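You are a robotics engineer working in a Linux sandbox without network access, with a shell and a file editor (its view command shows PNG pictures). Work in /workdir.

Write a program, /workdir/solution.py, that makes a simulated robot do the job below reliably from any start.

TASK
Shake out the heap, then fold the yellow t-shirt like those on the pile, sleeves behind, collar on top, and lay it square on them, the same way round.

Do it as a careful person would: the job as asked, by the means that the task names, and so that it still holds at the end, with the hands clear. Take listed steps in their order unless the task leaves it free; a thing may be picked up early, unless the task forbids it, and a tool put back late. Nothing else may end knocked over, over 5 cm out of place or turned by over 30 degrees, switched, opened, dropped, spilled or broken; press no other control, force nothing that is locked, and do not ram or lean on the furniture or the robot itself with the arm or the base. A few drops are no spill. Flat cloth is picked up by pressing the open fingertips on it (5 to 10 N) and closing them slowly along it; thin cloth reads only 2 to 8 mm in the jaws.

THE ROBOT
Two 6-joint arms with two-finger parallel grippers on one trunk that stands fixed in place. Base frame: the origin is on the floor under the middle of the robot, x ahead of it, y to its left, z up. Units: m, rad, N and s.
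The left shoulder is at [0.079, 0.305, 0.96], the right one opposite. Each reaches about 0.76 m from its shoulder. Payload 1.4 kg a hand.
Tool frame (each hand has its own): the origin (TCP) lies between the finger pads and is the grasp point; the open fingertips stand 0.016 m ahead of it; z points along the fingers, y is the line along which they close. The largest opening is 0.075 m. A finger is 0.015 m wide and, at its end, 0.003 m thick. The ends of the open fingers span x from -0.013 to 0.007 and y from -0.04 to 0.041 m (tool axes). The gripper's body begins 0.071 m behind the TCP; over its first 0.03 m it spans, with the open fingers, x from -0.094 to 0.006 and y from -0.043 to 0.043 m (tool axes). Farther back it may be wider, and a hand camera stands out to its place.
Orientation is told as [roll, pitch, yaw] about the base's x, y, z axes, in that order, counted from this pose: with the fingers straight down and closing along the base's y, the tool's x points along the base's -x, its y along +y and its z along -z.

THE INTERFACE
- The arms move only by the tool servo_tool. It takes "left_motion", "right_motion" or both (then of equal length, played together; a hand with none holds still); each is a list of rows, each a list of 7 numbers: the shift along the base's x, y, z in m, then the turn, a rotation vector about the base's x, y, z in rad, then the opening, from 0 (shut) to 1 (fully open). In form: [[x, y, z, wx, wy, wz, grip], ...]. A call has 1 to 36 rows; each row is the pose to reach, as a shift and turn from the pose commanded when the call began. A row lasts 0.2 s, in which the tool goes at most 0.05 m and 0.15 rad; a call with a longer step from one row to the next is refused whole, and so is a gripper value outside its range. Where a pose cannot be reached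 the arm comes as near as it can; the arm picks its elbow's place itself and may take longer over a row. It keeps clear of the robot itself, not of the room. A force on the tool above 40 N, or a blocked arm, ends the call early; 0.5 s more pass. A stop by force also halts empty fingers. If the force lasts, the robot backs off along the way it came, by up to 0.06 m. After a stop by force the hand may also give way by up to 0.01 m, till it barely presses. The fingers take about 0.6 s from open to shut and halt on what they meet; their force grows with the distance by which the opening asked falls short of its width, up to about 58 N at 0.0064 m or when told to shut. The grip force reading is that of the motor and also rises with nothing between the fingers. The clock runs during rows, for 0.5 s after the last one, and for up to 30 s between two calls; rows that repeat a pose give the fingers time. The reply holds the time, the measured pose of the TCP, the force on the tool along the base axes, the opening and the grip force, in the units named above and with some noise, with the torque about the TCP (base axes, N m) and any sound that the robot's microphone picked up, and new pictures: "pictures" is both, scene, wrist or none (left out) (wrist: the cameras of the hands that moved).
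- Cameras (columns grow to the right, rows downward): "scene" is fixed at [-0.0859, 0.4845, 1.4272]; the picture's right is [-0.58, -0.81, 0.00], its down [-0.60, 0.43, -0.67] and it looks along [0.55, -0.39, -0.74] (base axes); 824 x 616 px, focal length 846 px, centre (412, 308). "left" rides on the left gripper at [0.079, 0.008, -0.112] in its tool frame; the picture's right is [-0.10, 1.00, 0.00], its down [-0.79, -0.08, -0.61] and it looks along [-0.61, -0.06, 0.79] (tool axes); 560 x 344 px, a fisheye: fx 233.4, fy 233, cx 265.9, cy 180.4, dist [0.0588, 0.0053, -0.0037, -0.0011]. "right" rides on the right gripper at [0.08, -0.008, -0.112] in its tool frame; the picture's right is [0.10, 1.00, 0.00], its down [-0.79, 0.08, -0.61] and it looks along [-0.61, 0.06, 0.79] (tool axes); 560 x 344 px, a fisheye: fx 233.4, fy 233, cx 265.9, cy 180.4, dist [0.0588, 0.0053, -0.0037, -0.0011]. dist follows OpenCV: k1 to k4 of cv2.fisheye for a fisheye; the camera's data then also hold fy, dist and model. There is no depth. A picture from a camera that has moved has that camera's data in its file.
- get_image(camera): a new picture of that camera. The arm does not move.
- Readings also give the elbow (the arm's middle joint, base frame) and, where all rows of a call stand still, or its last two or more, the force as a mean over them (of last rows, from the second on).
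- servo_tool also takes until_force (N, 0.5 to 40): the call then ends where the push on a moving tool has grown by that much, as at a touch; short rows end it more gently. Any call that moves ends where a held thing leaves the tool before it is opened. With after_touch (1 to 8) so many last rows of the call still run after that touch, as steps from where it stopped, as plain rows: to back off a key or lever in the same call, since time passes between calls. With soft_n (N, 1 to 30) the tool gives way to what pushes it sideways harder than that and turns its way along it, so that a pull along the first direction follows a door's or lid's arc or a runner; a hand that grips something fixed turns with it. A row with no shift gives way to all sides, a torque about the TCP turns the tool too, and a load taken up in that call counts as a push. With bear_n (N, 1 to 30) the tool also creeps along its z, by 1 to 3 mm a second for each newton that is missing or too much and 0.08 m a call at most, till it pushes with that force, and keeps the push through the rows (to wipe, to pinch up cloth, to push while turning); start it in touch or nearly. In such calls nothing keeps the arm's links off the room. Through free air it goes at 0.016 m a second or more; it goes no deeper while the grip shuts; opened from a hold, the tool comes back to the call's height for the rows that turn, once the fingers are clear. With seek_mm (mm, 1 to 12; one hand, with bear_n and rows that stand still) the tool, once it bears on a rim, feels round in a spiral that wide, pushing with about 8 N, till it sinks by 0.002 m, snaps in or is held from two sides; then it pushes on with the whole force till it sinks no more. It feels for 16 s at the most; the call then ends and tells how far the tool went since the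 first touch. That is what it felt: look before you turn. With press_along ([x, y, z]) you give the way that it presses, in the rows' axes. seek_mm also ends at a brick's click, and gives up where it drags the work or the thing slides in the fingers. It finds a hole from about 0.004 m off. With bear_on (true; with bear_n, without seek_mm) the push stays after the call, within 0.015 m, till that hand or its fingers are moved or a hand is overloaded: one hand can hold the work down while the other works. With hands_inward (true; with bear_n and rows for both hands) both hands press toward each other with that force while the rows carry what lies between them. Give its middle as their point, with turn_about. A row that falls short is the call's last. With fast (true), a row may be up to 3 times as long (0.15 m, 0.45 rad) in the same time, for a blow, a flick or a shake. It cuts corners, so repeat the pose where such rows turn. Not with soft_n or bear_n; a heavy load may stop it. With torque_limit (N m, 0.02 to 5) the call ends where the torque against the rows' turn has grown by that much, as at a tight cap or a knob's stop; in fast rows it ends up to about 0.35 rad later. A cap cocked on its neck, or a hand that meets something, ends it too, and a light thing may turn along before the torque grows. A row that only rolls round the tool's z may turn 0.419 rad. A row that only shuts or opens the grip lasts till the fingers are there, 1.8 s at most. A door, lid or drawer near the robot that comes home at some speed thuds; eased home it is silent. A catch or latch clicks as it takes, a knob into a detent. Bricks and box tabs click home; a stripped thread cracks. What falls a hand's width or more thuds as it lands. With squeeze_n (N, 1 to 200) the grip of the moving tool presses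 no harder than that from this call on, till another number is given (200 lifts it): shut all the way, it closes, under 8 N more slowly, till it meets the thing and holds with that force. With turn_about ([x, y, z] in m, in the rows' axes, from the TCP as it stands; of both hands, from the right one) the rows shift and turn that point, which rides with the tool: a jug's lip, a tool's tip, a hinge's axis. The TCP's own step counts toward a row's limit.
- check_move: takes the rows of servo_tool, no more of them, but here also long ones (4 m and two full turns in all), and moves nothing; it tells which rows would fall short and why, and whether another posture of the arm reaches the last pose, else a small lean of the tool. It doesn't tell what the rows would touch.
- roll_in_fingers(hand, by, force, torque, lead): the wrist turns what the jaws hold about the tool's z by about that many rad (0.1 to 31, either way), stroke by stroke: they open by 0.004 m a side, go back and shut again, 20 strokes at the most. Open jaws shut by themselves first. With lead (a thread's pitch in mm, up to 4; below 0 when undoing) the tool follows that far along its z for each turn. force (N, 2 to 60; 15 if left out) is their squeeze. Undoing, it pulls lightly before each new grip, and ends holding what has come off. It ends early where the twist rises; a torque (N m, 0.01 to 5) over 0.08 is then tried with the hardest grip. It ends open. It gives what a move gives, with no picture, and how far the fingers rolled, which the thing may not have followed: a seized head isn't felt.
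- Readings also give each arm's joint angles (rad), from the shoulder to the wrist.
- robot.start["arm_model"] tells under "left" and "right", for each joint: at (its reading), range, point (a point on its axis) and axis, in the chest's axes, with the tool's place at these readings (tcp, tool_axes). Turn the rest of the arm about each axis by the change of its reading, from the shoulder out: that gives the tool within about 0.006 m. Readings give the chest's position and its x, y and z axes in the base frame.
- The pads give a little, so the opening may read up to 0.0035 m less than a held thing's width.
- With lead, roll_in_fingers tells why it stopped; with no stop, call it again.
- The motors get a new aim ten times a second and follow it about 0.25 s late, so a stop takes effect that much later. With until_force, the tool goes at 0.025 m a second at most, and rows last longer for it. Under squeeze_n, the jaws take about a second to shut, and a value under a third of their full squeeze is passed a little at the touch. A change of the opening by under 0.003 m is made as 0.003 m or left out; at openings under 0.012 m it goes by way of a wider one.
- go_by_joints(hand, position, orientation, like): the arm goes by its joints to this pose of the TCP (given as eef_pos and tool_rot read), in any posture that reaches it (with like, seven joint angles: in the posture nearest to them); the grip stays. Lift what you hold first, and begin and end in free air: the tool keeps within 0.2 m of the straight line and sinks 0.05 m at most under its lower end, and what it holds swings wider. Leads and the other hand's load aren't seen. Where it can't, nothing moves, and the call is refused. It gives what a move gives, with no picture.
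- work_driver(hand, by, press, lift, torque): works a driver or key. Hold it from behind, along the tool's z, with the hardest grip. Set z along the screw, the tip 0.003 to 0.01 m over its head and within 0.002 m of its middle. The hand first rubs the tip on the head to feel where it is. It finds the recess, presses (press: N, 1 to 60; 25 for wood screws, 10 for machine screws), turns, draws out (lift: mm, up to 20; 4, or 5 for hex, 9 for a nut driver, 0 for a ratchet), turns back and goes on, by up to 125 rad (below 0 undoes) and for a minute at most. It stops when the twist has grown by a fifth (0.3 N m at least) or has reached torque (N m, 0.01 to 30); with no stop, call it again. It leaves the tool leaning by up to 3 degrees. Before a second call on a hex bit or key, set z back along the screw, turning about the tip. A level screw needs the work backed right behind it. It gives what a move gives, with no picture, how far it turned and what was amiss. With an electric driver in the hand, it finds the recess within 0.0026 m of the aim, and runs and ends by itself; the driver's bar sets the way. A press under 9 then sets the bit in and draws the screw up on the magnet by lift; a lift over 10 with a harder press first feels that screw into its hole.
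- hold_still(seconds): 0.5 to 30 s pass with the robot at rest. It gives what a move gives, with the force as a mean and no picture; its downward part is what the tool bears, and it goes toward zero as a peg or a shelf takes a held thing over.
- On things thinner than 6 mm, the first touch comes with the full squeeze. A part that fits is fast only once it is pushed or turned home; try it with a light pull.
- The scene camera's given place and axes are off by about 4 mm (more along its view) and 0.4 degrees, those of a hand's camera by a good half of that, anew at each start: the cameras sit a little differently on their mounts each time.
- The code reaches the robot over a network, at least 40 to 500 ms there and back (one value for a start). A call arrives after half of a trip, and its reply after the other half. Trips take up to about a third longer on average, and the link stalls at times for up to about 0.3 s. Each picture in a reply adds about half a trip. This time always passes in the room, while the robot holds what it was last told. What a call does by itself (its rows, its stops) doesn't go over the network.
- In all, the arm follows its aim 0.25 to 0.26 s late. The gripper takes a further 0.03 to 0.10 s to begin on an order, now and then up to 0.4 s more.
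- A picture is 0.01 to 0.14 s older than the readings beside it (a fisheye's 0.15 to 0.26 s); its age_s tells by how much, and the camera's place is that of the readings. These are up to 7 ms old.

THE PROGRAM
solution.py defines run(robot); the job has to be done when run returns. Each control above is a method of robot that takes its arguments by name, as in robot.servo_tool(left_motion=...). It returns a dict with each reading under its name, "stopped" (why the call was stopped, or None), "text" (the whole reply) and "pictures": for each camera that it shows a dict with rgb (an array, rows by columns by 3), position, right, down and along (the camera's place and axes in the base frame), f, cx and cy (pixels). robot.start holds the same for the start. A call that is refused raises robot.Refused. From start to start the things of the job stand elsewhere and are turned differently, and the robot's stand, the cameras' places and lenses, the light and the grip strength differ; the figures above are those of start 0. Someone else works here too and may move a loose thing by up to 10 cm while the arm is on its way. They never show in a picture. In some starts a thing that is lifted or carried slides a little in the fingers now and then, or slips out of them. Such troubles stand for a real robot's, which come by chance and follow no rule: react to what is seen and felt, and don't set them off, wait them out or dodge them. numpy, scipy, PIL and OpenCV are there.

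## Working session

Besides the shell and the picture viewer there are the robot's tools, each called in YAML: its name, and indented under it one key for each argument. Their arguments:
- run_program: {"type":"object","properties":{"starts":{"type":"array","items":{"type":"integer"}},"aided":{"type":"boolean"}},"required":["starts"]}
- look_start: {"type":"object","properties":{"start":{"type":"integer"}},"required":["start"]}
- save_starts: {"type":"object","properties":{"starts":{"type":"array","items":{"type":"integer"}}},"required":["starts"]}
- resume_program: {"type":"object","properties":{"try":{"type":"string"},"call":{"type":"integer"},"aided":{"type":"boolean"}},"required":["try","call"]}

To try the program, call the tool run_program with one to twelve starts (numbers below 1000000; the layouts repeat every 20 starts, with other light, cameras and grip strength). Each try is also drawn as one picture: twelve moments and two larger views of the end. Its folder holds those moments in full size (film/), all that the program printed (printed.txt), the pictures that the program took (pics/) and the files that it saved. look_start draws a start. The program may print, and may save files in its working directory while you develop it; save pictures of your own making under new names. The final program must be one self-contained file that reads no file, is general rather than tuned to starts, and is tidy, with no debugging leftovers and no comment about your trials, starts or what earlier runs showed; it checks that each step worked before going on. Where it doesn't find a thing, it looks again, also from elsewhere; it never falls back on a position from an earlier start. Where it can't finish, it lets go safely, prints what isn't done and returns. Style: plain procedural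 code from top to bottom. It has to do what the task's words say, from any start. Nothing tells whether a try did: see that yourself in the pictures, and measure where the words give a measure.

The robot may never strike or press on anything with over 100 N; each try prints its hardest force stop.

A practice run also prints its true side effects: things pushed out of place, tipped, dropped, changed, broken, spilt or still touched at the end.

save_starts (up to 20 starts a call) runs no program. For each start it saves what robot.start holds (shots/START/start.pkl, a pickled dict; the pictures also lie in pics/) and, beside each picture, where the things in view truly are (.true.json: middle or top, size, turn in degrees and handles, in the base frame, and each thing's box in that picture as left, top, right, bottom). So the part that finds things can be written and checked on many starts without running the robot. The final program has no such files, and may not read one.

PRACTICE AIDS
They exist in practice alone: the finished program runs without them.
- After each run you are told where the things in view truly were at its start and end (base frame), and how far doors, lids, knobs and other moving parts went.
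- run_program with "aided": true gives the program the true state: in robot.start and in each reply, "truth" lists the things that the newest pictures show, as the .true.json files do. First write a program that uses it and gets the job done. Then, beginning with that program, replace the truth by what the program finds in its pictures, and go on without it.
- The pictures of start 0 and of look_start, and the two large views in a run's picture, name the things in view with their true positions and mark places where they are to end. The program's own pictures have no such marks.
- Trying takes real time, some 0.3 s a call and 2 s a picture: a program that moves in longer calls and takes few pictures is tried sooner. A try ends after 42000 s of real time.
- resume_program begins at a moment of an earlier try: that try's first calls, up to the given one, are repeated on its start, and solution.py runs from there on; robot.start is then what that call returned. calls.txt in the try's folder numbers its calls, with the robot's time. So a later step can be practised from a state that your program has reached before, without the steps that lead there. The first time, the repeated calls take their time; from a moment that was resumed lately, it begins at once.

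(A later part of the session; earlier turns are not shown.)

```bash
cd /workdir/dev; cat devlog.py m3.py
```

```text
def keep(hand, tag, r):  #DEV
    for t in r.get("truth") or []:  #DEV
        if t["name"].startswith("yellow"): S["truth"] = t  #DEV
        if "white" in t["name"]: S["true pile"] = t  #DEV
    S["n"] = S.get("n", 0) + 1  #DEV
    r = {**S["reply"], **r}  #DEV
    d = dict(hand=hand, cam=r["pictures"][hand], truth=r.get("truth"), tag=tag, t=r["t"], eps=np.linalg.solve(S["weight"], S["evidence"]), weight=S["weight"], evidence=S["evidence"], pile=S.get("true pile"), frame=S.get("frame"))  #DEV
    if hand != "scene": d.update(pose=measured(hand), q=r[hand + "_joint angles"], opening=r[hand + "_opening"])  #DEV
    pickle.dump(d, open("shot_%03d_%03d_%s_%s.pkl" % (S["n"], int(r["t"]), hand, tag), "wb"))  #DEV
    t = S.get("truth", {})  #DEV
    for u in r.get("truth") or []:  #DEV
        if "folded" in u["name"] and tag != "hover": log("   ", u["name"], u["centre"], u["yaw"], u["tilt"])  #DEV
    if tag not in ("hover", "shut"): log("SNAP", S["n"], tag, hand, t.get("own_corners"), t.get("neck"), t.get("lies_open"), t.get("top_z"))  #DEV
#DEV
#DEV
def snap(hand, tag):  #DEV
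    keep(hand, tag, S["robot"].get_image(camera=hand))  #DEV
#DEV
#DEV
# ---------------------------------------------------------------- looking and handling

def parking():
    return {"right": swing("right", pose_at("right", np.array([0.38, -0.23, 0.98]), 0.3), 0.1)}


def look(spin, tag=""):
    """A picture from the left arm's lookout posture, turned by spin, with the right arm out of the way."""
    play({"left": swing("left", forward("left", LOOKOUT + [spin, 0, 0, 0, 0, 0]), 0.1), **parking()}, rest=2)
    return picture("left", tag)


def spin_for(xy):
    return float(np.clip(azimuth("left", xy) + 0.25, 0, 2.1))


def overview(tag, z=TABLE_Z + 0.004, spin=0.0):
    """A map with the whole shirt on it, from as many sides as that takes."""
    cams = []
    for extra in (0, 0.4, -0.35, 0.9, 1.6):
        cams.append(look(min(spin + extra, 2.3), tag if not cams else "more"))
        view = read_view(cams, z)
        found = view["patch"].sum() * CELL ** 2 > 0.01
        if found and (len(cams) > 2 or not (grown(view["patch"], 0.006) & view["unseen"]).any()):
            return view
    raise Trouble("the shirt is not to be seen")


def press_and_close(stances):
    """Presses the open fingertips on the cloth with about 8 N and closes them along it."""
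    rows, grips = {}, {h: opening / WIDEST for h, (*_, opening) in stances.items()}
    for h, (p, R, _, _) in stances.items():
        high, near, deep = ((p + z * UP, R) for z in (0.032, 0.012, 0.007 * norm(R[:2, 2]) - 0.006))
        rows[h] = swing(h, high, grips[h]) + line(high, near, grips[h], 0.021) + line(near, deep, grips[h], 0.007)
    play(rows, pressing=True)
    for _ in range(4):
        lack = {h: 8 - S["reply"][h + "_force"][2] for h in stances}
        rows = {h: [(S["origin"][h][0] - np.clip(lack[h] / 1200, -0.008, 0.006) * UP, R, grips[h])]
                for h, (_, R, _, _) in stances.items() if abs(lack[h]) > 3}
        if not rows:
            break
        play(rows, pressing=True)
    play({h: [(S["origin"][h][0] + at(axis, 0) * opening / 2 * slid, R, grips[h] * (1 - shut))
              for slid, shut in ((0.5, 0.25), (0.75, 0.5), (1, 0.75), (1, 1))]
          for h, (_, R, axis, opening) in stances.items()}, pressing=True)


def pinch(view, grasps, bite=0.022, lean=0.0, rolls=None, doubt=0.01):
    """grasps: hand -> (a point on the cloth's edge, the way into the cloth). Gives the bite that took hold.

    Each hand corrects its aim by a close picture. One that comes up empty looks again and bites deeper.
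    """
    middle = np.mean([edge for edge, _ in grasps.values()], 0)
    shifts = {h: np.zeros(2) for h in grasps}
    rolls = dict(rolls or {h: 0 for h in grasps})

    def stance_of(h, depth=bite, dip=0.09):
        edge, way = grasps[h]
        found = stance(h, edge + shifts[h], way, depth, lean * unit(middle - edge), rolls[h], dip)
        if not found:
            raise Trouble("the shirt's edge is out of reach")
        rolls[h] = wrap(split(found[1])[0] - azimuth(h, found[0]))
        return found

    rows = {}
    for h in grasps:
        *pose, _, opening = stance_of(h)
        high = lifted(h, pose, 0.11)
        rows[h] = swing(h, high, opening / WIDEST) + line(high, lifted(h, pose, 0.06), opening / WIDEST, 0.03)
        log("PINCH", h, grasps[h], split(pose[1]), "r %.3f" % norm(pose[0][:2] - BASE[h][:2]), "opening %.3f" % opening)  #DEV
    for depth, dip in ((bite, 0.09), (1.5 * bite, 0.16), (2 * bite, 0.04)):
        play(rows, rest=1)
        for h in rows:
            before = shifts[h]
            shifts[h], agreement = shift_of(view, picture(h, "hover"), grasps[h][0], 0.08)
            log("shift", h, shifts[h], "agree %.2f" % agreement)  #DEV
            if norm(shifts[h] - before) > 0.025:
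                play({h: swing(h, lifted(h, stance_of(h)[:2], 0.06), S["grip"][h])}, rest=2)
                shifts[h], agreement = shift_of(view, picture(h, "hover"), grasps[h][0], 0.08)
                log("shift again", h, shifts[h], "agree %.2f" % agreement)  #DEV
            if agreement < 0.5:
                raise Trouble("the shirt is not where it lay")
            if depth == bite:
                learn(view, grasps[h][0], shifts[h], doubt if h == "left" else 2 * doubt)
        log("eps", np.linalg.solve(S["weight"], S["evidence"]))  #DEV
        press_and_close({h: stance_of(h, depth, dip) for h in rows})
        rows = {h: line(S["origin"][h], lifted(h, measured(h), 0.07), 0.7, least=4) for h in rows if not holds(h)}
        if not rows:
            return depth
        log("EMPTY", list(rows))  #DEV
    raise Trouble("the fingers got no hold on the shirt")


def release(hands, away=(0, 0), opening=0.035, sweep=(0, 0)):
    """Opens the hands and lifts them off. With sweep, they first stroke the edge that they held down flat."""
    rows, grip = {}, opening / WIDEST
    for h in hands:
        p, R = S["origin"][h]
        rows[h] = [(p + k * 0.001 * UP, R, grip) for k in (1, 2, 3)]
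        if norm(sweep):
            p, R = pose_at(h, p + at(sweep, 0.006), *split(R))
            rows[h] += line(rows[h][-1], (p, R), grip, 0.02)
        out = pose_at(h, p - (0.025 + 0.04 * norm(R[:2, 2])) * R[:, 2] + at(away, 0), *split(R))
        rows[h] += line(rows[h][-1], out, grip, 0.02) + line(out, lifted(h, out, 0.08), grip)
    play(rows)


def let_go():
    """Puts down what the hands still hold, well on the table, and takes them up from it."""
    for _ in range(3):
        try:
            high = [h for h in HANDS if holds(h) and fingertips(h)[2] > ground(fingertips(h)[:2]) + 0.07]
            if high:
                middle = np.mean([measured(h)[0] for h in high], 0)
                move = at([0.44, 0.28 if "left" in high else 0.15], middle[2]) - middle
                plans = {}
                for h in high:
                    p = measured(h)[0] + move
                    low = at(p, TABLE_Z + 0.05)
                    plans[h] = ([p], pose_at(h, low, turned_yaw(h, low, 0)))
                carry(plans)
            busy = [h for h in HANDS if S["grip"][h] == 0 or fingertips(h)[2] < TABLE_Z + 0.09]
            if busy:
                release(busy)
            return
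        except Trouble as trouble:
            print("While letting go:", trouble)
    play({h: [(*S["origin"][h], 0.5)] * 3 for h in HANDS})


def lay(tops, ends):
    """Lifts the shirt to the tops, shakes it there and draws it out over the table to the ends."""
    hands = list(tops)

    def yaw_for(h, places):
        if len(hands) == 1:
            return 0.0
        now = measured("left")[0] - measured("right")[0]
        return turned_yaw(h, places[h], wrap(bearing(places["left"] - places["right"]) - bearing(now)))

    drag = np.mean([ends[h] - tops[h][:2] for h in hands], 0)
    high = {h: pose_at(h, tops[h], yaw_for(h, tops)) for h in hands}
    low = {h: pose_at(h, at(ends[h], TABLE_Z + 0.032), yaw_for(h, ends), -0.5 * unit(drag)) for h in hands}
    carry({h: ([measured(h)[0] + 0.1 * UP], high[h]) for h in hands})
    jerk = at(0.06 * unit(drag), -0.1)
    move_held({h: [(p + k * jerk, R, 0) for k in (1, 1, 0, 0, 1, 1, 0, 0, 0)] for h, (p, R) in high.items()}, fast=True)
    snap("scene", "hang")  #DEV
    carry({h: ([at(tops[h], TABLE_Z + 0.028 + 0.9 * norm(drag))], low[h]) for h in hands})
    return unit(drag)


def both(middle, across, span):
    """Places for the two hands, span apart on a line in the direction across."""
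    reach = np.zeros(len(middle))
    reach[:2] = span / 2 * heading(across)
    return {"left": middle + reach, "right": middle - reach}


def turn_over(hands, way, steps, lean, step):
    """Carries the held edge through steps of distance along way and height; the fingers end leaning back."""
    plans = {}
    for h in hands:
        R, tip = measured(h)[1], fingertips(h)
        yaw, tilt = split(R)
        kept = tilt - (tilt @ way) * way if len(hands) > 1 else np.zeros(2)
        tips = [tip + at(gone * way, height) for gone, height in steps]
        R_end = pose_at(h, tips[-1] + 0.016 * UP, yaw, kept - lean * way)[1]
        points = [p - 0.016 * unit(R[:, 2] + (R_end - R)[:, 2] * (k + 1) / len(tips)) for k, p in enumerate(tips)]
        plans[h] = (points[:-1], pose_at(h, points[-1], yaw, split(R_end)[1]))
    carry(plans, step)
```

```bash
cd /workdir/dev; cat m4.py; cat x_place.py
```

```text
# ---------------------------------------------------------------- shaking out

def share_out(first, second):
    """Gives each of two grasps to the hand that can take it without the arms meeting; or None."""
    best = (0.05, None)
    for grasps in (dict(left=first, right=second), dict(left=second, right=first)):
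        across = unit(grasps["left"][0] - grasps["right"][0])
        found = {h: stance(h, edge + 0.01 * heading(azimuth(h, edge)), way, 0.025, -0.15 * side * across)
                 for (h, (edge, way)), side in zip(grasps.items(), (1, -1))}
        if all(found.values()) and across[1] > 0:
            gap = clearance({h: v[:2] for h, v in found.items()})
            log("   room", gap)  #DEV
            if gap > best[0]:
                best = (gap, grasps)
    return best[1]


def nearest(tips, xy):
    return min(tips, key=lambda tip: norm(tip[0] - xy))[:2]


def lay_by_tip(view, tips, held, tried):
    """Hangs the shirt from one tip and draws it out in a strip, which has its farthest corner for its other end."""
    held = np.array(held if held else [view["outline"].mean(0)])

    def cost(tip):
        edge, _, blunt = tip
        awkward = abs(norm(edge - BASE["left"][:2]) - 0.38) > 0.17
        return blunt - 0.5 * norm(held - edge).min() + 0.2 * awkward + sum(norm(xy - edge) < 0.04 for xy in tried)

    grasp = next(((edge, way) for edge, way, _ in sorted(tips, key=cost) if stance("left", edge, way, 0.033)), None)
    if not grasp:
        raise Trouble("the shirt is out of reach")
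    tried.append(grasp[0])
    pinch(view, {"left": grasp}, 0.033, doubt=0.02)
    tried.clear()
    way = lay({"left": np.array([0.42, 0.6, 1.34])}, {"left": np.array([0.42, 0.07])})
    held = [fingertips("left")[:2]]
    release(["left"], 0.015 * way)
    return held


def take_pair(view, grasps, ends, bite=0.022):
    """Pinches with both hands, their wrists set against the turn that they will make on the way to the ends."""
    turn = wrap(bearing(ends["left"] - ends["right"]) - bearing(grasps["left"][0] - grasps["right"][0]))
    rolls = {h: (azimuth(h, ends[h]) - azimuth(h, grasps[h][0]) - turn) / 2 for h in HANDS}
    pinch(view, grasps, bite, lean=0.15, rolls=rolls)
    return norm(fingertips("left") - fingertips("right"))


def lay_by_pair(view, grasps, end):
    """Hangs the shirt from two tips and lays it away from the robot, so that what hung down lies near."""
    top, end = np.array([0.26, 0.3, 1.21]), np.array(end)
    span = min(take_pair(view, grasps, both(end, 1.31, 0.45), 0.028) - 0.005, 0.46)
    way = lay(both(top, 1.31, span), both(end, 1.31, span))
    held = [fingertips(h)[:2] for h in HANDS]
    release(HANDS, 0.015 * way)
    return held


def lay_by_hem(view, grasps):
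    """Hangs the shirt from its hem and lays it flat toward the robot."""
    top, end, span = np.array([0.67, 0.19, 1.23]), np.array([0.272, 0.305]), SHIRT_WIDTH - 0.035
    span = min(take_pair(view, grasps, both(end, 1.29, span)) + 0.04, span)
    way = lay(both(top, 1.29, span), both(end, 1.29, span))
    held = [fingertips(h)[:2] for h in HANDS]
    release(HANDS, 0.015 * way)
    return held


def change_hands(view, grasps):
    """Lays the hem down so that each hand can take the corner that the other one had."""
    top, end, span = np.array([0.33, 0.43, 1.2]), np.array([0.39, 0.3]), SHIRT_WIDTH - 0.035
    span = min(take_pair(view, grasps, both(end, 1.05, span)) + 0.02, span)
    way = lay(both(top, 1.1, span), both(end, 1.05, span))
    pivot = fingertips("right")[:2]
    release(["right"], 0.015 * way)
    play(parking())
    arc = [at(pivot + (span - 0.01) * heading(a), TABLE_Z + 0.035) for a in np.linspace(1.05, -0.8, 7)[1:]]
    carry({"left": (arc[:-1], pose_at("left", arc[-1], turned_yaw("left", arc[-1], -1.85)))}, 0.035)
    held = [pivot, fingertips("left")[:2]]
    release(["left"], 0.015 * unit(arc[-1] - arc[-2])[:2])
    return held


def edge_near(view, xy, way):
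    """A grasp on the edge that lies just behind xy."""
    u, w = local(view["outline"], (xy - 0.02 * way, way)).T
    return view["outline"][np.argmin(np.hypot(2 * u, w))], way


def lies_flat(view, frame, tries):
    patch = view["patch"]
    body = share(patch, frame, (-0.14, 0.14), (0.008, 0.36))
    corner = min(share(patch, frame, (s * 0.125, s * 0.145), (0.005, 0.025)) for s in (1, -1))
    length = min(ends_at(view, frame, s * 0.075)[1] for s in (1, -1))
    sleeve = min(share(patch, frame, (s * 0.165, s * 0.215), (0.22, 0.42)) for s in (1, -1))
    log("FLAT? body %.3f corner %.2f length %.3f sleeve %.2f" % (body, corner, length, sleeve), frame)  #DEV
    return body > 0.99 and corner > 0.7 and length > SHIRT_LENGTH - 0.03 and sleeve > (0.08 if tries < 3 else 0.02)


def choose_pair(tips, held, last):
    """Grasps at the two ends of a strip; or at the point that hung lowest and the held tip farthest from it."""
    if last == "tip":
        far = max(tips, key=lambda tip: norm(tip[0] - held[0]))[:2]
        near = nearest(tips, held[0])
        log("   strip", norm(far[0] - near[0]))  #DEV
        return share_out(far, near) if norm(far[0] - near[0]) > 0.43 else None
    depths = [abs(local(tip[0], (held[0], unit(held[1] - held[0])))[0]) for tip in tips]
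    peak = tips[np.argmax(depths)][:2]
    far = nearest(tips, max(held, key=lambda xy: norm(xy - peak[0])))
    log("   peak", max(depths), peak, far)  #DEV
    return share_out(peak, far) if max(depths) > 0.17 else None


def shake_out():
    """Lifts, shakes and lays the shirt until it lies flat on its front, hem near. Gives the view and the hem's frame."""
    moves, held, tried = [], [], []
    for _ in range(25):
        if S["reply"]["t"] > S["limit"]: raise SystemError("time cap")  #DEV
        last, hems = moves[-1] if moves else None, sum(move not in ("tip", "pair") for move in moves)
        try:
            view = overview("after_%s" % last, TABLE_Z + (0.004 if last == "hem" else 0.008))
            tips = find_tips(view)
            hem = find_hem(view, tips, 0.66 if last == "hem" else 0.8)
            printed = print_of(view, view["yellow"])[1]
            log("STATE", last, "hem", hem, "print", printed)  #DEV
            grasps, move = None, "hem"
            if last == "change":
                grasps = share_out(*(edge_near(view, xy, left_of(unit(held[1] - held[0]))) for xy in held))
            elif hem:
                frame, width = hem
                squared = square_up(view, frame, (1, -1))
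                if last == "hem" and printed < 0.0003 and lies_flat(view, squared, hems):
                    return view, squared
                corners = [(world([u, ends_at(view, frame, u)[0]], frame), frame[1])
                           for u in (width / 2 - 0.02, 0.02 - width / 2)]
                grasps = share_out(*corners) if hems < 5 else None
                if grasps and (printed > 0.002) != (grasps["right"] is corners[0]):
                    move = "change"
            if not grasps and (moves[-2:] == ["tip", "tip"] or last == "pair" and moves.count("pair") < 4):
                grasps, move = choose_pair(tips, held, last), "pair"
            if not grasps:
                move, moves = "tip", moves if last == "tip" else []
            log("MOVE", move)  #DEV
            if move == "tip":
                held = lay_by_tip(view, tips, held, tried)
            elif move == "pair":
                held = lay_by_pair(view, grasps, (0.55, 0.187) if last == "tip" else (0.6, 0.21))
            else:
                held = lay_by_hem(view, grasps) if move == "hem" else change_hands(view, grasps)
            moves.append(move)
        except Trouble as trouble:
            print("While shaking out:", trouble)
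            log("TROUBLE", trouble)  #DEV
            let_go()
            moves += ["failed"] * 2
    raise Trouble("the shirt would not lie flat")


# ---------------------------------------------------------------- folding

def fold_in(view, frame, side, point, to_along, crease):
    """Turns a point of the shirt's edge over onto its back, so that the side comes to the width of the pile."""
    inward = -side * left_of(frame[1])
    bite = pinch(view, {"left": (world(point, frame), inward)})
    move = max(2 * (abs(point[0]) - bite - crease), 0.06) * inward + (to_along - point[1]) * frame[1]
    steps = [(norm(move) * (1 - math.cos(a)) / 2, 0.4 * norm(move) * math.sin(a) + 0.016 * a / np.pi)
             for a in np.linspace(0, np.pi, 7)[1:]]
    turn_over(["left"], unit(move), steps, 0.6, 0.03)
    release(["left"], 0.01 * inward)


def fold_side(view, frame, side):
    """Folds one side onto the back: the hem's corner, the sleeve, then whatever still sticks out."""
    flat = (view, frame)
    level = np.clip(outermost(view, frame, side, (0.22, 0.44))[1], 0.29, 0.35)
    for _ in range(6):
        corner, sleeve, widest = (outermost(view, frame, side, along) for along in ((0.012, 0.035), (0.2, 0.44), (0.02, 0.44)))
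        log("WIDTHS", side, np.array([side * outermost(view, frame, side, (w - 0.01, w + 0.01))[0] for w in (0.025, 0.1, 0.2, 0.3, 0.37)]), "corner", corner, "sleeve", sleeve, "widest", widest)  #DEV
        if side * corner[0] > 0.125:
            point, to_along, crease = np.array([corner[0], 0.028]), 0.043, 0.087
            log("MOVE corner", side, point)  #DEV
        elif side * sleeve[0] > 0.16:
            point, to_along, crease = sleeve, level + 0.01, 0.0785
            log("MOVE sleeve", side, point)  #DEV
        elif side * widest[0] > 0.125:
            point, to_along, crease = widest, widest[1], 0.0785
            log("MOVE tuck", side, point)  #DEV
        else:
            return view, frame
        try:
            fold_in(view, frame, side, point, to_along, crease)
        except Trouble as trouble:
            print("While folding a side:", trouble)
            log("TROUBLE", trouble)  #DEV
            let_go()
        view = overview("side")
        frame = follow(*flat, view, side)
        S["frame"] = frame  #DEV
    raise Trouble("a side would not stay folded")


def near_corners(view, frame):
    """Grasps for both hands at the near end of the narrow shirt."""
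    start = ends_at(view, frame, 0)[0]
    sides = np.array([outermost(view, frame, s, (start, start + 0.05))[0] for s in (1, -1)])
    half = np.clip((sides[0] - sides[1]) / 2 - 0.02, 0.068, 0.08)
    return {h: (world([u, ends_at(view, frame, u)[0]], frame), frame[1])
            for h, u in zip(HANDS, sides.mean() + np.array([half, -half]))}


def fold_in_half(view, frame):
    """Folds the hem onto the shoulders. Lifting it first draws the shirt nearer."""
    log("MOVE half")  #DEV
    pinch(view, near_corners(view, frame), 0.026, lean=0.3)
    turn_over(HANDS, frame[1], [(0, 0.15), (0.09, 0.16), (0.18, 0.14), (0.24, 0.08), (0.27, 0.022)], 0.3, 0.04)
    release(HANDS, 0.01 * frame[1])
    view = overview("half", TABLE_Z + 0.015)
    places = local(view["outline"], frame)
    size = np.ptp(places, axis=0)
    log("HALF", size, places.min(0), places.max(0))  #DEV
    if np.any(np.abs(size - [FOLDED_WIDTH, FOLDED_LENGTH]) > 0.06):
        raise Trouble("the fold came out askew")
    return view, (world(places.min(0) + [size[0] / 2, 0], frame), frame[1]), size


def turn_face_up(view, frame):
    """Lifts the folded shirt by its fold and lays it down on its other side."""
    log("MOVE flip")  #DEV
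    pinch(view, near_corners(view, frame), 0.03, lean=0.3, doubt=0.02)
    now = {h: measured(h) for h in HANDS}
    across = (now["left"][0] - now["right"][0])[:2]
    up, down = {}, {}
    for h, side in zip(HANDS, (1, -1)):
        y = 0.24 + side * (norm(across) / 2 + 0.002)
        yaw = split(now[h][1])[0] + np.pi / 2 - bearing(across)
        up[h] = ([now[h][0] + at(0.05 * frame[1], 0.13), now[h][0] + at(0.03 * frame[1], 0.23)],
                 pose_at(h, np.array([0.25, y, 0.985]), yaw, (0, -0.3 * side)))
        down[h] = ([np.array([0.34, y, 0.915]), np.array([0.46, y, 0.805])], pose_at(h, np.array([0.51, y, 0.772]), yaw, (-0.4, -0.3 * side)))
    carry(up, 0.04)
    carry(down, 0.03)
    release(HANDS, (0.01, 0), 0.03, (0.035, 0))


# ---------------------------------------------------------------- stacking

def pile_in(cam):
    return find_folded(read_view([cam], PILE_Z - 0.01), "pale")


def find_pile():
    """Finds the pile from above, then measures its place from close by. Gives the picture from above."""
    for spin in (1.7, 2.1, 1.3, 0.9, 1.7):
        cam = look(spin, "pile")
        pile = pile_in(cam)
        if pile and abs(spin - spin_for(pile[0])) > 0.3:
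            cam = look(spin_for(pile[0]), "pile")
            pile = pile_in(cam)
        if not pile:
            continue
        hover = pose_at("left", at(pile[0] - 0.04 * pile[1], PILE_Z + 0.08), bearing(pile[1]) + np.pi / 2)
        play({"left": swing("left", hover, 0.1)}, rest=2)
        close = colours(from_above(picture("left", "pileclose"), PILE_Z - 0.008))
        score, S["pile"] = fit_folded((close["pale"] | close["blue"]) * 1.0 - close["wood"], [pile], 0.04)
        log("PILE", pile, "close", S["pile"], score, "true", S.get("true pile"))  #DEV
        if score > 0.3:
            return cam
    raise Trouble("the pile is not to be seen")


def tow_path(start, way, pile):
    """The fingers' path and heading that bring the shirt, trailing behind them, round and straight onto the pile."""
    trail, count = 0.1, 70
    first = bearing(way)
    last = first + 2 + wrap(bearing(-pile[1]) - first - 2)
    goal = pile[0] - 0.1 * pile[1]

    def unroll(x):
        angles = np.interp(np.linspace(0, 1, count), np.linspace(0, 1, len(x) + 1), [first, *x[1:], last])
        ways = heading(angles)
        tail = start - trail * way + (np.cumsum(ways, 0) - way) * x[0] / (count - 1)
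        return tail + trail * ways, angles, np.linspace(x[0], 0, count)

    def faults(x):
        path, angles, left = unroll(x)
        flank = path - 0.05 * heading(angles) + 0.11 * left_of(heading(angles))
        return np.concatenate([
            200 * (path[-1] - goal), [x[0]],
            0.3 * np.diff(angles) / math.sqrt(x[0] / count),
            (angles - last) * np.interp(left, [0.08, 0.18, 0.28], [5, 1, 0]),
            40 * np.maximum(norm(path - BASE["left"][:2]) - 0.63, 0),
            20 * np.maximum(0.03 - off_pile(flank, pile), 0) * np.interp(left, [0.25, 0.35], [0, 1])])

    guess = [1.3 * norm(goal - start) + 0.1, *np.linspace(first, last, 16)[1:-1]]
    return unroll(least_squares(faults, guess, bounds=([0.02] + [-np.inf] * 14, np.inf)).x)


def tow(way, pile):
    """Draws the held shirt over the table to the pile's collar, and its front high over the pile's edge.

    The hand bears most of the weight there, or the shirt would drag the pile along.
    """
    path, angles, left = tow_path(fingertips("left")[:2], way, pile)
    heights = np.interp(off_pile(path, pile), [0, 0.025, 0.06, 0.1], [TOW_Z, TOW_Z - 0.025, 0.8, TABLE_Z + 0.015])
    poses = [S["origin"]["left"]]
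    yaws = split(poses[0][1])[0] + angles - angles[0]
    for xy, yaw, z in list(zip(path, yaws, heights))[1:max(2, np.sum(left > 0.15))]:
        p, R = pose_at("left", at(xy, z + 0.016), yaw, 0.7 * split(poses[-1][1])[1])
        poses.append((p - 0.016 * (UP + R[:, 2]), R))
    move_held(into_rows({"left": poses}, 0, 0.03), rest=1)


def side_error(pile, width):
    """How far the trailing shirt lies to the left of the pile, by their right edges, which are under the camera."""
    close = colours(from_above(picture("left", "towing"), PILE_Z))
    tip = local(fingertips("left")[:2], pile)[1]

    def reach(colour, along):
        strip = np.stack(np.meshgrid(np.arange(-0.135, -0.04, 0.001), np.linspace(*along, 30)), -1)
        cloth = sample(close[colour], world(strip, pile)) > 0.5
        return np.median(np.where(cloth, -strip[..., 0], 0).max(1))

    below, above = reach("pale", (-0.085, tip - 0.04)), reach("yellow", (tip + 0.02, tip + 0.1))
    log("EDGES", below, above, local(fingertips("left")[:2], pile))  #DEV
    if abs(below - FOLDED_WIDTH / 2) > 0.025:
        below = FOLDED_WIDTH / 2
    return np.clip(below - above + (width - FOLDED_WIDTH) / 2 - 0.006, -0.03, 0.03) if above else 0.0


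def set_down(pile, size):
    """Draws the shirt on till it covers the pile, and lowers its front."""
    here = local(fingertips("left")[:2], pile)
    error, end = side_error(pile, size[0]), 0.017 - size[1] / 2
    steps = [(1.4, max(here[1] - 0.04, end + 0.045), TOW_Z), (1.2, end + 0.04, TOW_Z),
             (1, end + 0.015, TOW_Z - 0.035), (1, end, PILE_Z + 0.03)]
    places = [at(world([here[0] * (k > 1.3) / 2 - k * error, along], pile), z + 0.016) for k, along, z in steps]
    yaw = split(measured("left")[1])[0]
    while not allowed("left", places[-1], posed(yaw, (0, 0))) and norm(places[-1] - places[-2]) > 0.02:
        places[-1] = places[-1] + 0.002 * at(pile[1], 0.5)
    carry({"left": (places[:-1], pose_at("left", places[-1], yaw, slack=0))}, 0.03)
    snap("left", "laid")  #DEV
    beyond = places[-1] - at(0.03 * pile[1], 0)
    release(["left"], opening=0.025, sweep=-0.025 * pile[1] * allowed("left", beyond, posed(yaw, (0, 0))))


def stack(size):
    """Draws the folded shirt by its fold onto the pile and checks how it lies there."""
    above = find_pile()
    place, collar, spin = np.array([0.43, 0.24]), np.pi, 0.0
    for _ in range(4):
        view = overview("flipped", ground(place) + 0.015, spin)
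        folded = find_folded(view, "yellow", collar + np.arange(-1, 1.01, 0.1))
        if not folded:
            raise Trouble("the folded shirt does not show its front")
        pile = pile_in(above)
        log("FINAL", local(folded[0], pile), wrap(bearing(folded[1]) - bearing(pile[1])), S.get("truth"), S.get("true pile"))  #DEV
        if norm(folded[0] - pile[0]) < 0.04:
            return np.abs([f(local(view["outline"], pile), 0) for f in (np.min, np.max)]) - np.array([FOLDED_WIDTH, FOLDED_LENGTH]) / 2
        log("MOVE tow")  #DEV
        edge = world([0, ends_at(view, folded, 0)[0]], folded)
        roll = wrap(bearing(folded[1]) + np.pi / 2 - azimuth("left", edge))
        try:
            pinch(view, {"left": (edge, folded[1])}, 0.035, rolls={"left": roll}, doubt=0.02)
            tow(-folded[1], S["pile"])
            set_down(S["pile"], size)
        except Trouble as trouble:
            print("While stacking:", trouble)
            log("TROUBLE", trouble)  #DEV
            let_go()
        snap("left", "released")  #DEV
        snap("scene", "released")  #DEV
        collar = split(measured("left")[1])[0] - np.pi / 2
        place = fingertips("left")[:2] + 0.1 * heading(collar)
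        spin = spin_for(pile[0] if norm(place - pile[0]) < 0.1 else place)
    raise Trouble("the folded shirt would not go onto the pile")


def run(robot):
    S.update(robot=robot, reply=robot.start, grip={h: 1.0 for h in HANDS}, pile=None,
             weight=np.eye(3) / 0.05 ** 2, evidence=np.zeros(3))
    S["origin"] = {h: measured(h) for h in HANDS}
    S["limit"] = 230  #DEV
    for _ in range(1):
        try:
            view, frame = shake_out()
            for side in (1, -1):
                view, frame = fold_side(view, frame, side)
            view, frame, size = fold_in_half(view, frame)
            turn_face_up(view, frame)
            gaps = stack(size)
            log("GAPS", gaps)  #DEV
            return
        except Trouble as trouble:
            print("Starting over:", trouble)
            log("TROUBLE", trouble)  #DEV
            let_go()
        except Exception as e:  #DEV
            import traceback  #DEV
            log(traceback.format_exc())  #DEV
            print(repr(e))  #DEV
            return  #DEV
    print("The shirt is not folded and stacked.")


def run(robot):
    S.update(robot=robot, reply=robot.start, grip={h: 0.1 for h in HANDS}, pile=None, limit=1e9,
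             weight=np.array([[21398., 3522., -13123.], [3522., 29907., -2011.], [-13123., -2011., 14535.]]), evidence=np.array([-533.5, 1200., 508.7]))
    S["origin"] = {h: measured(h) for h in HANDS}
    frame = (np.array([0.27307784, 0.31245275]), np.array([0.95052768, -0.31063989]))
    try:
        view = read_view([picture("left", "side")], TABLE_Z + 0.004)
        view, frame, size = fold_in_half(view, frame)
        turn_face_up(view, frame)
        log("GAPS", stack(size))
    except Exception:
        import traceback
        log(traceback.format_exc())
```

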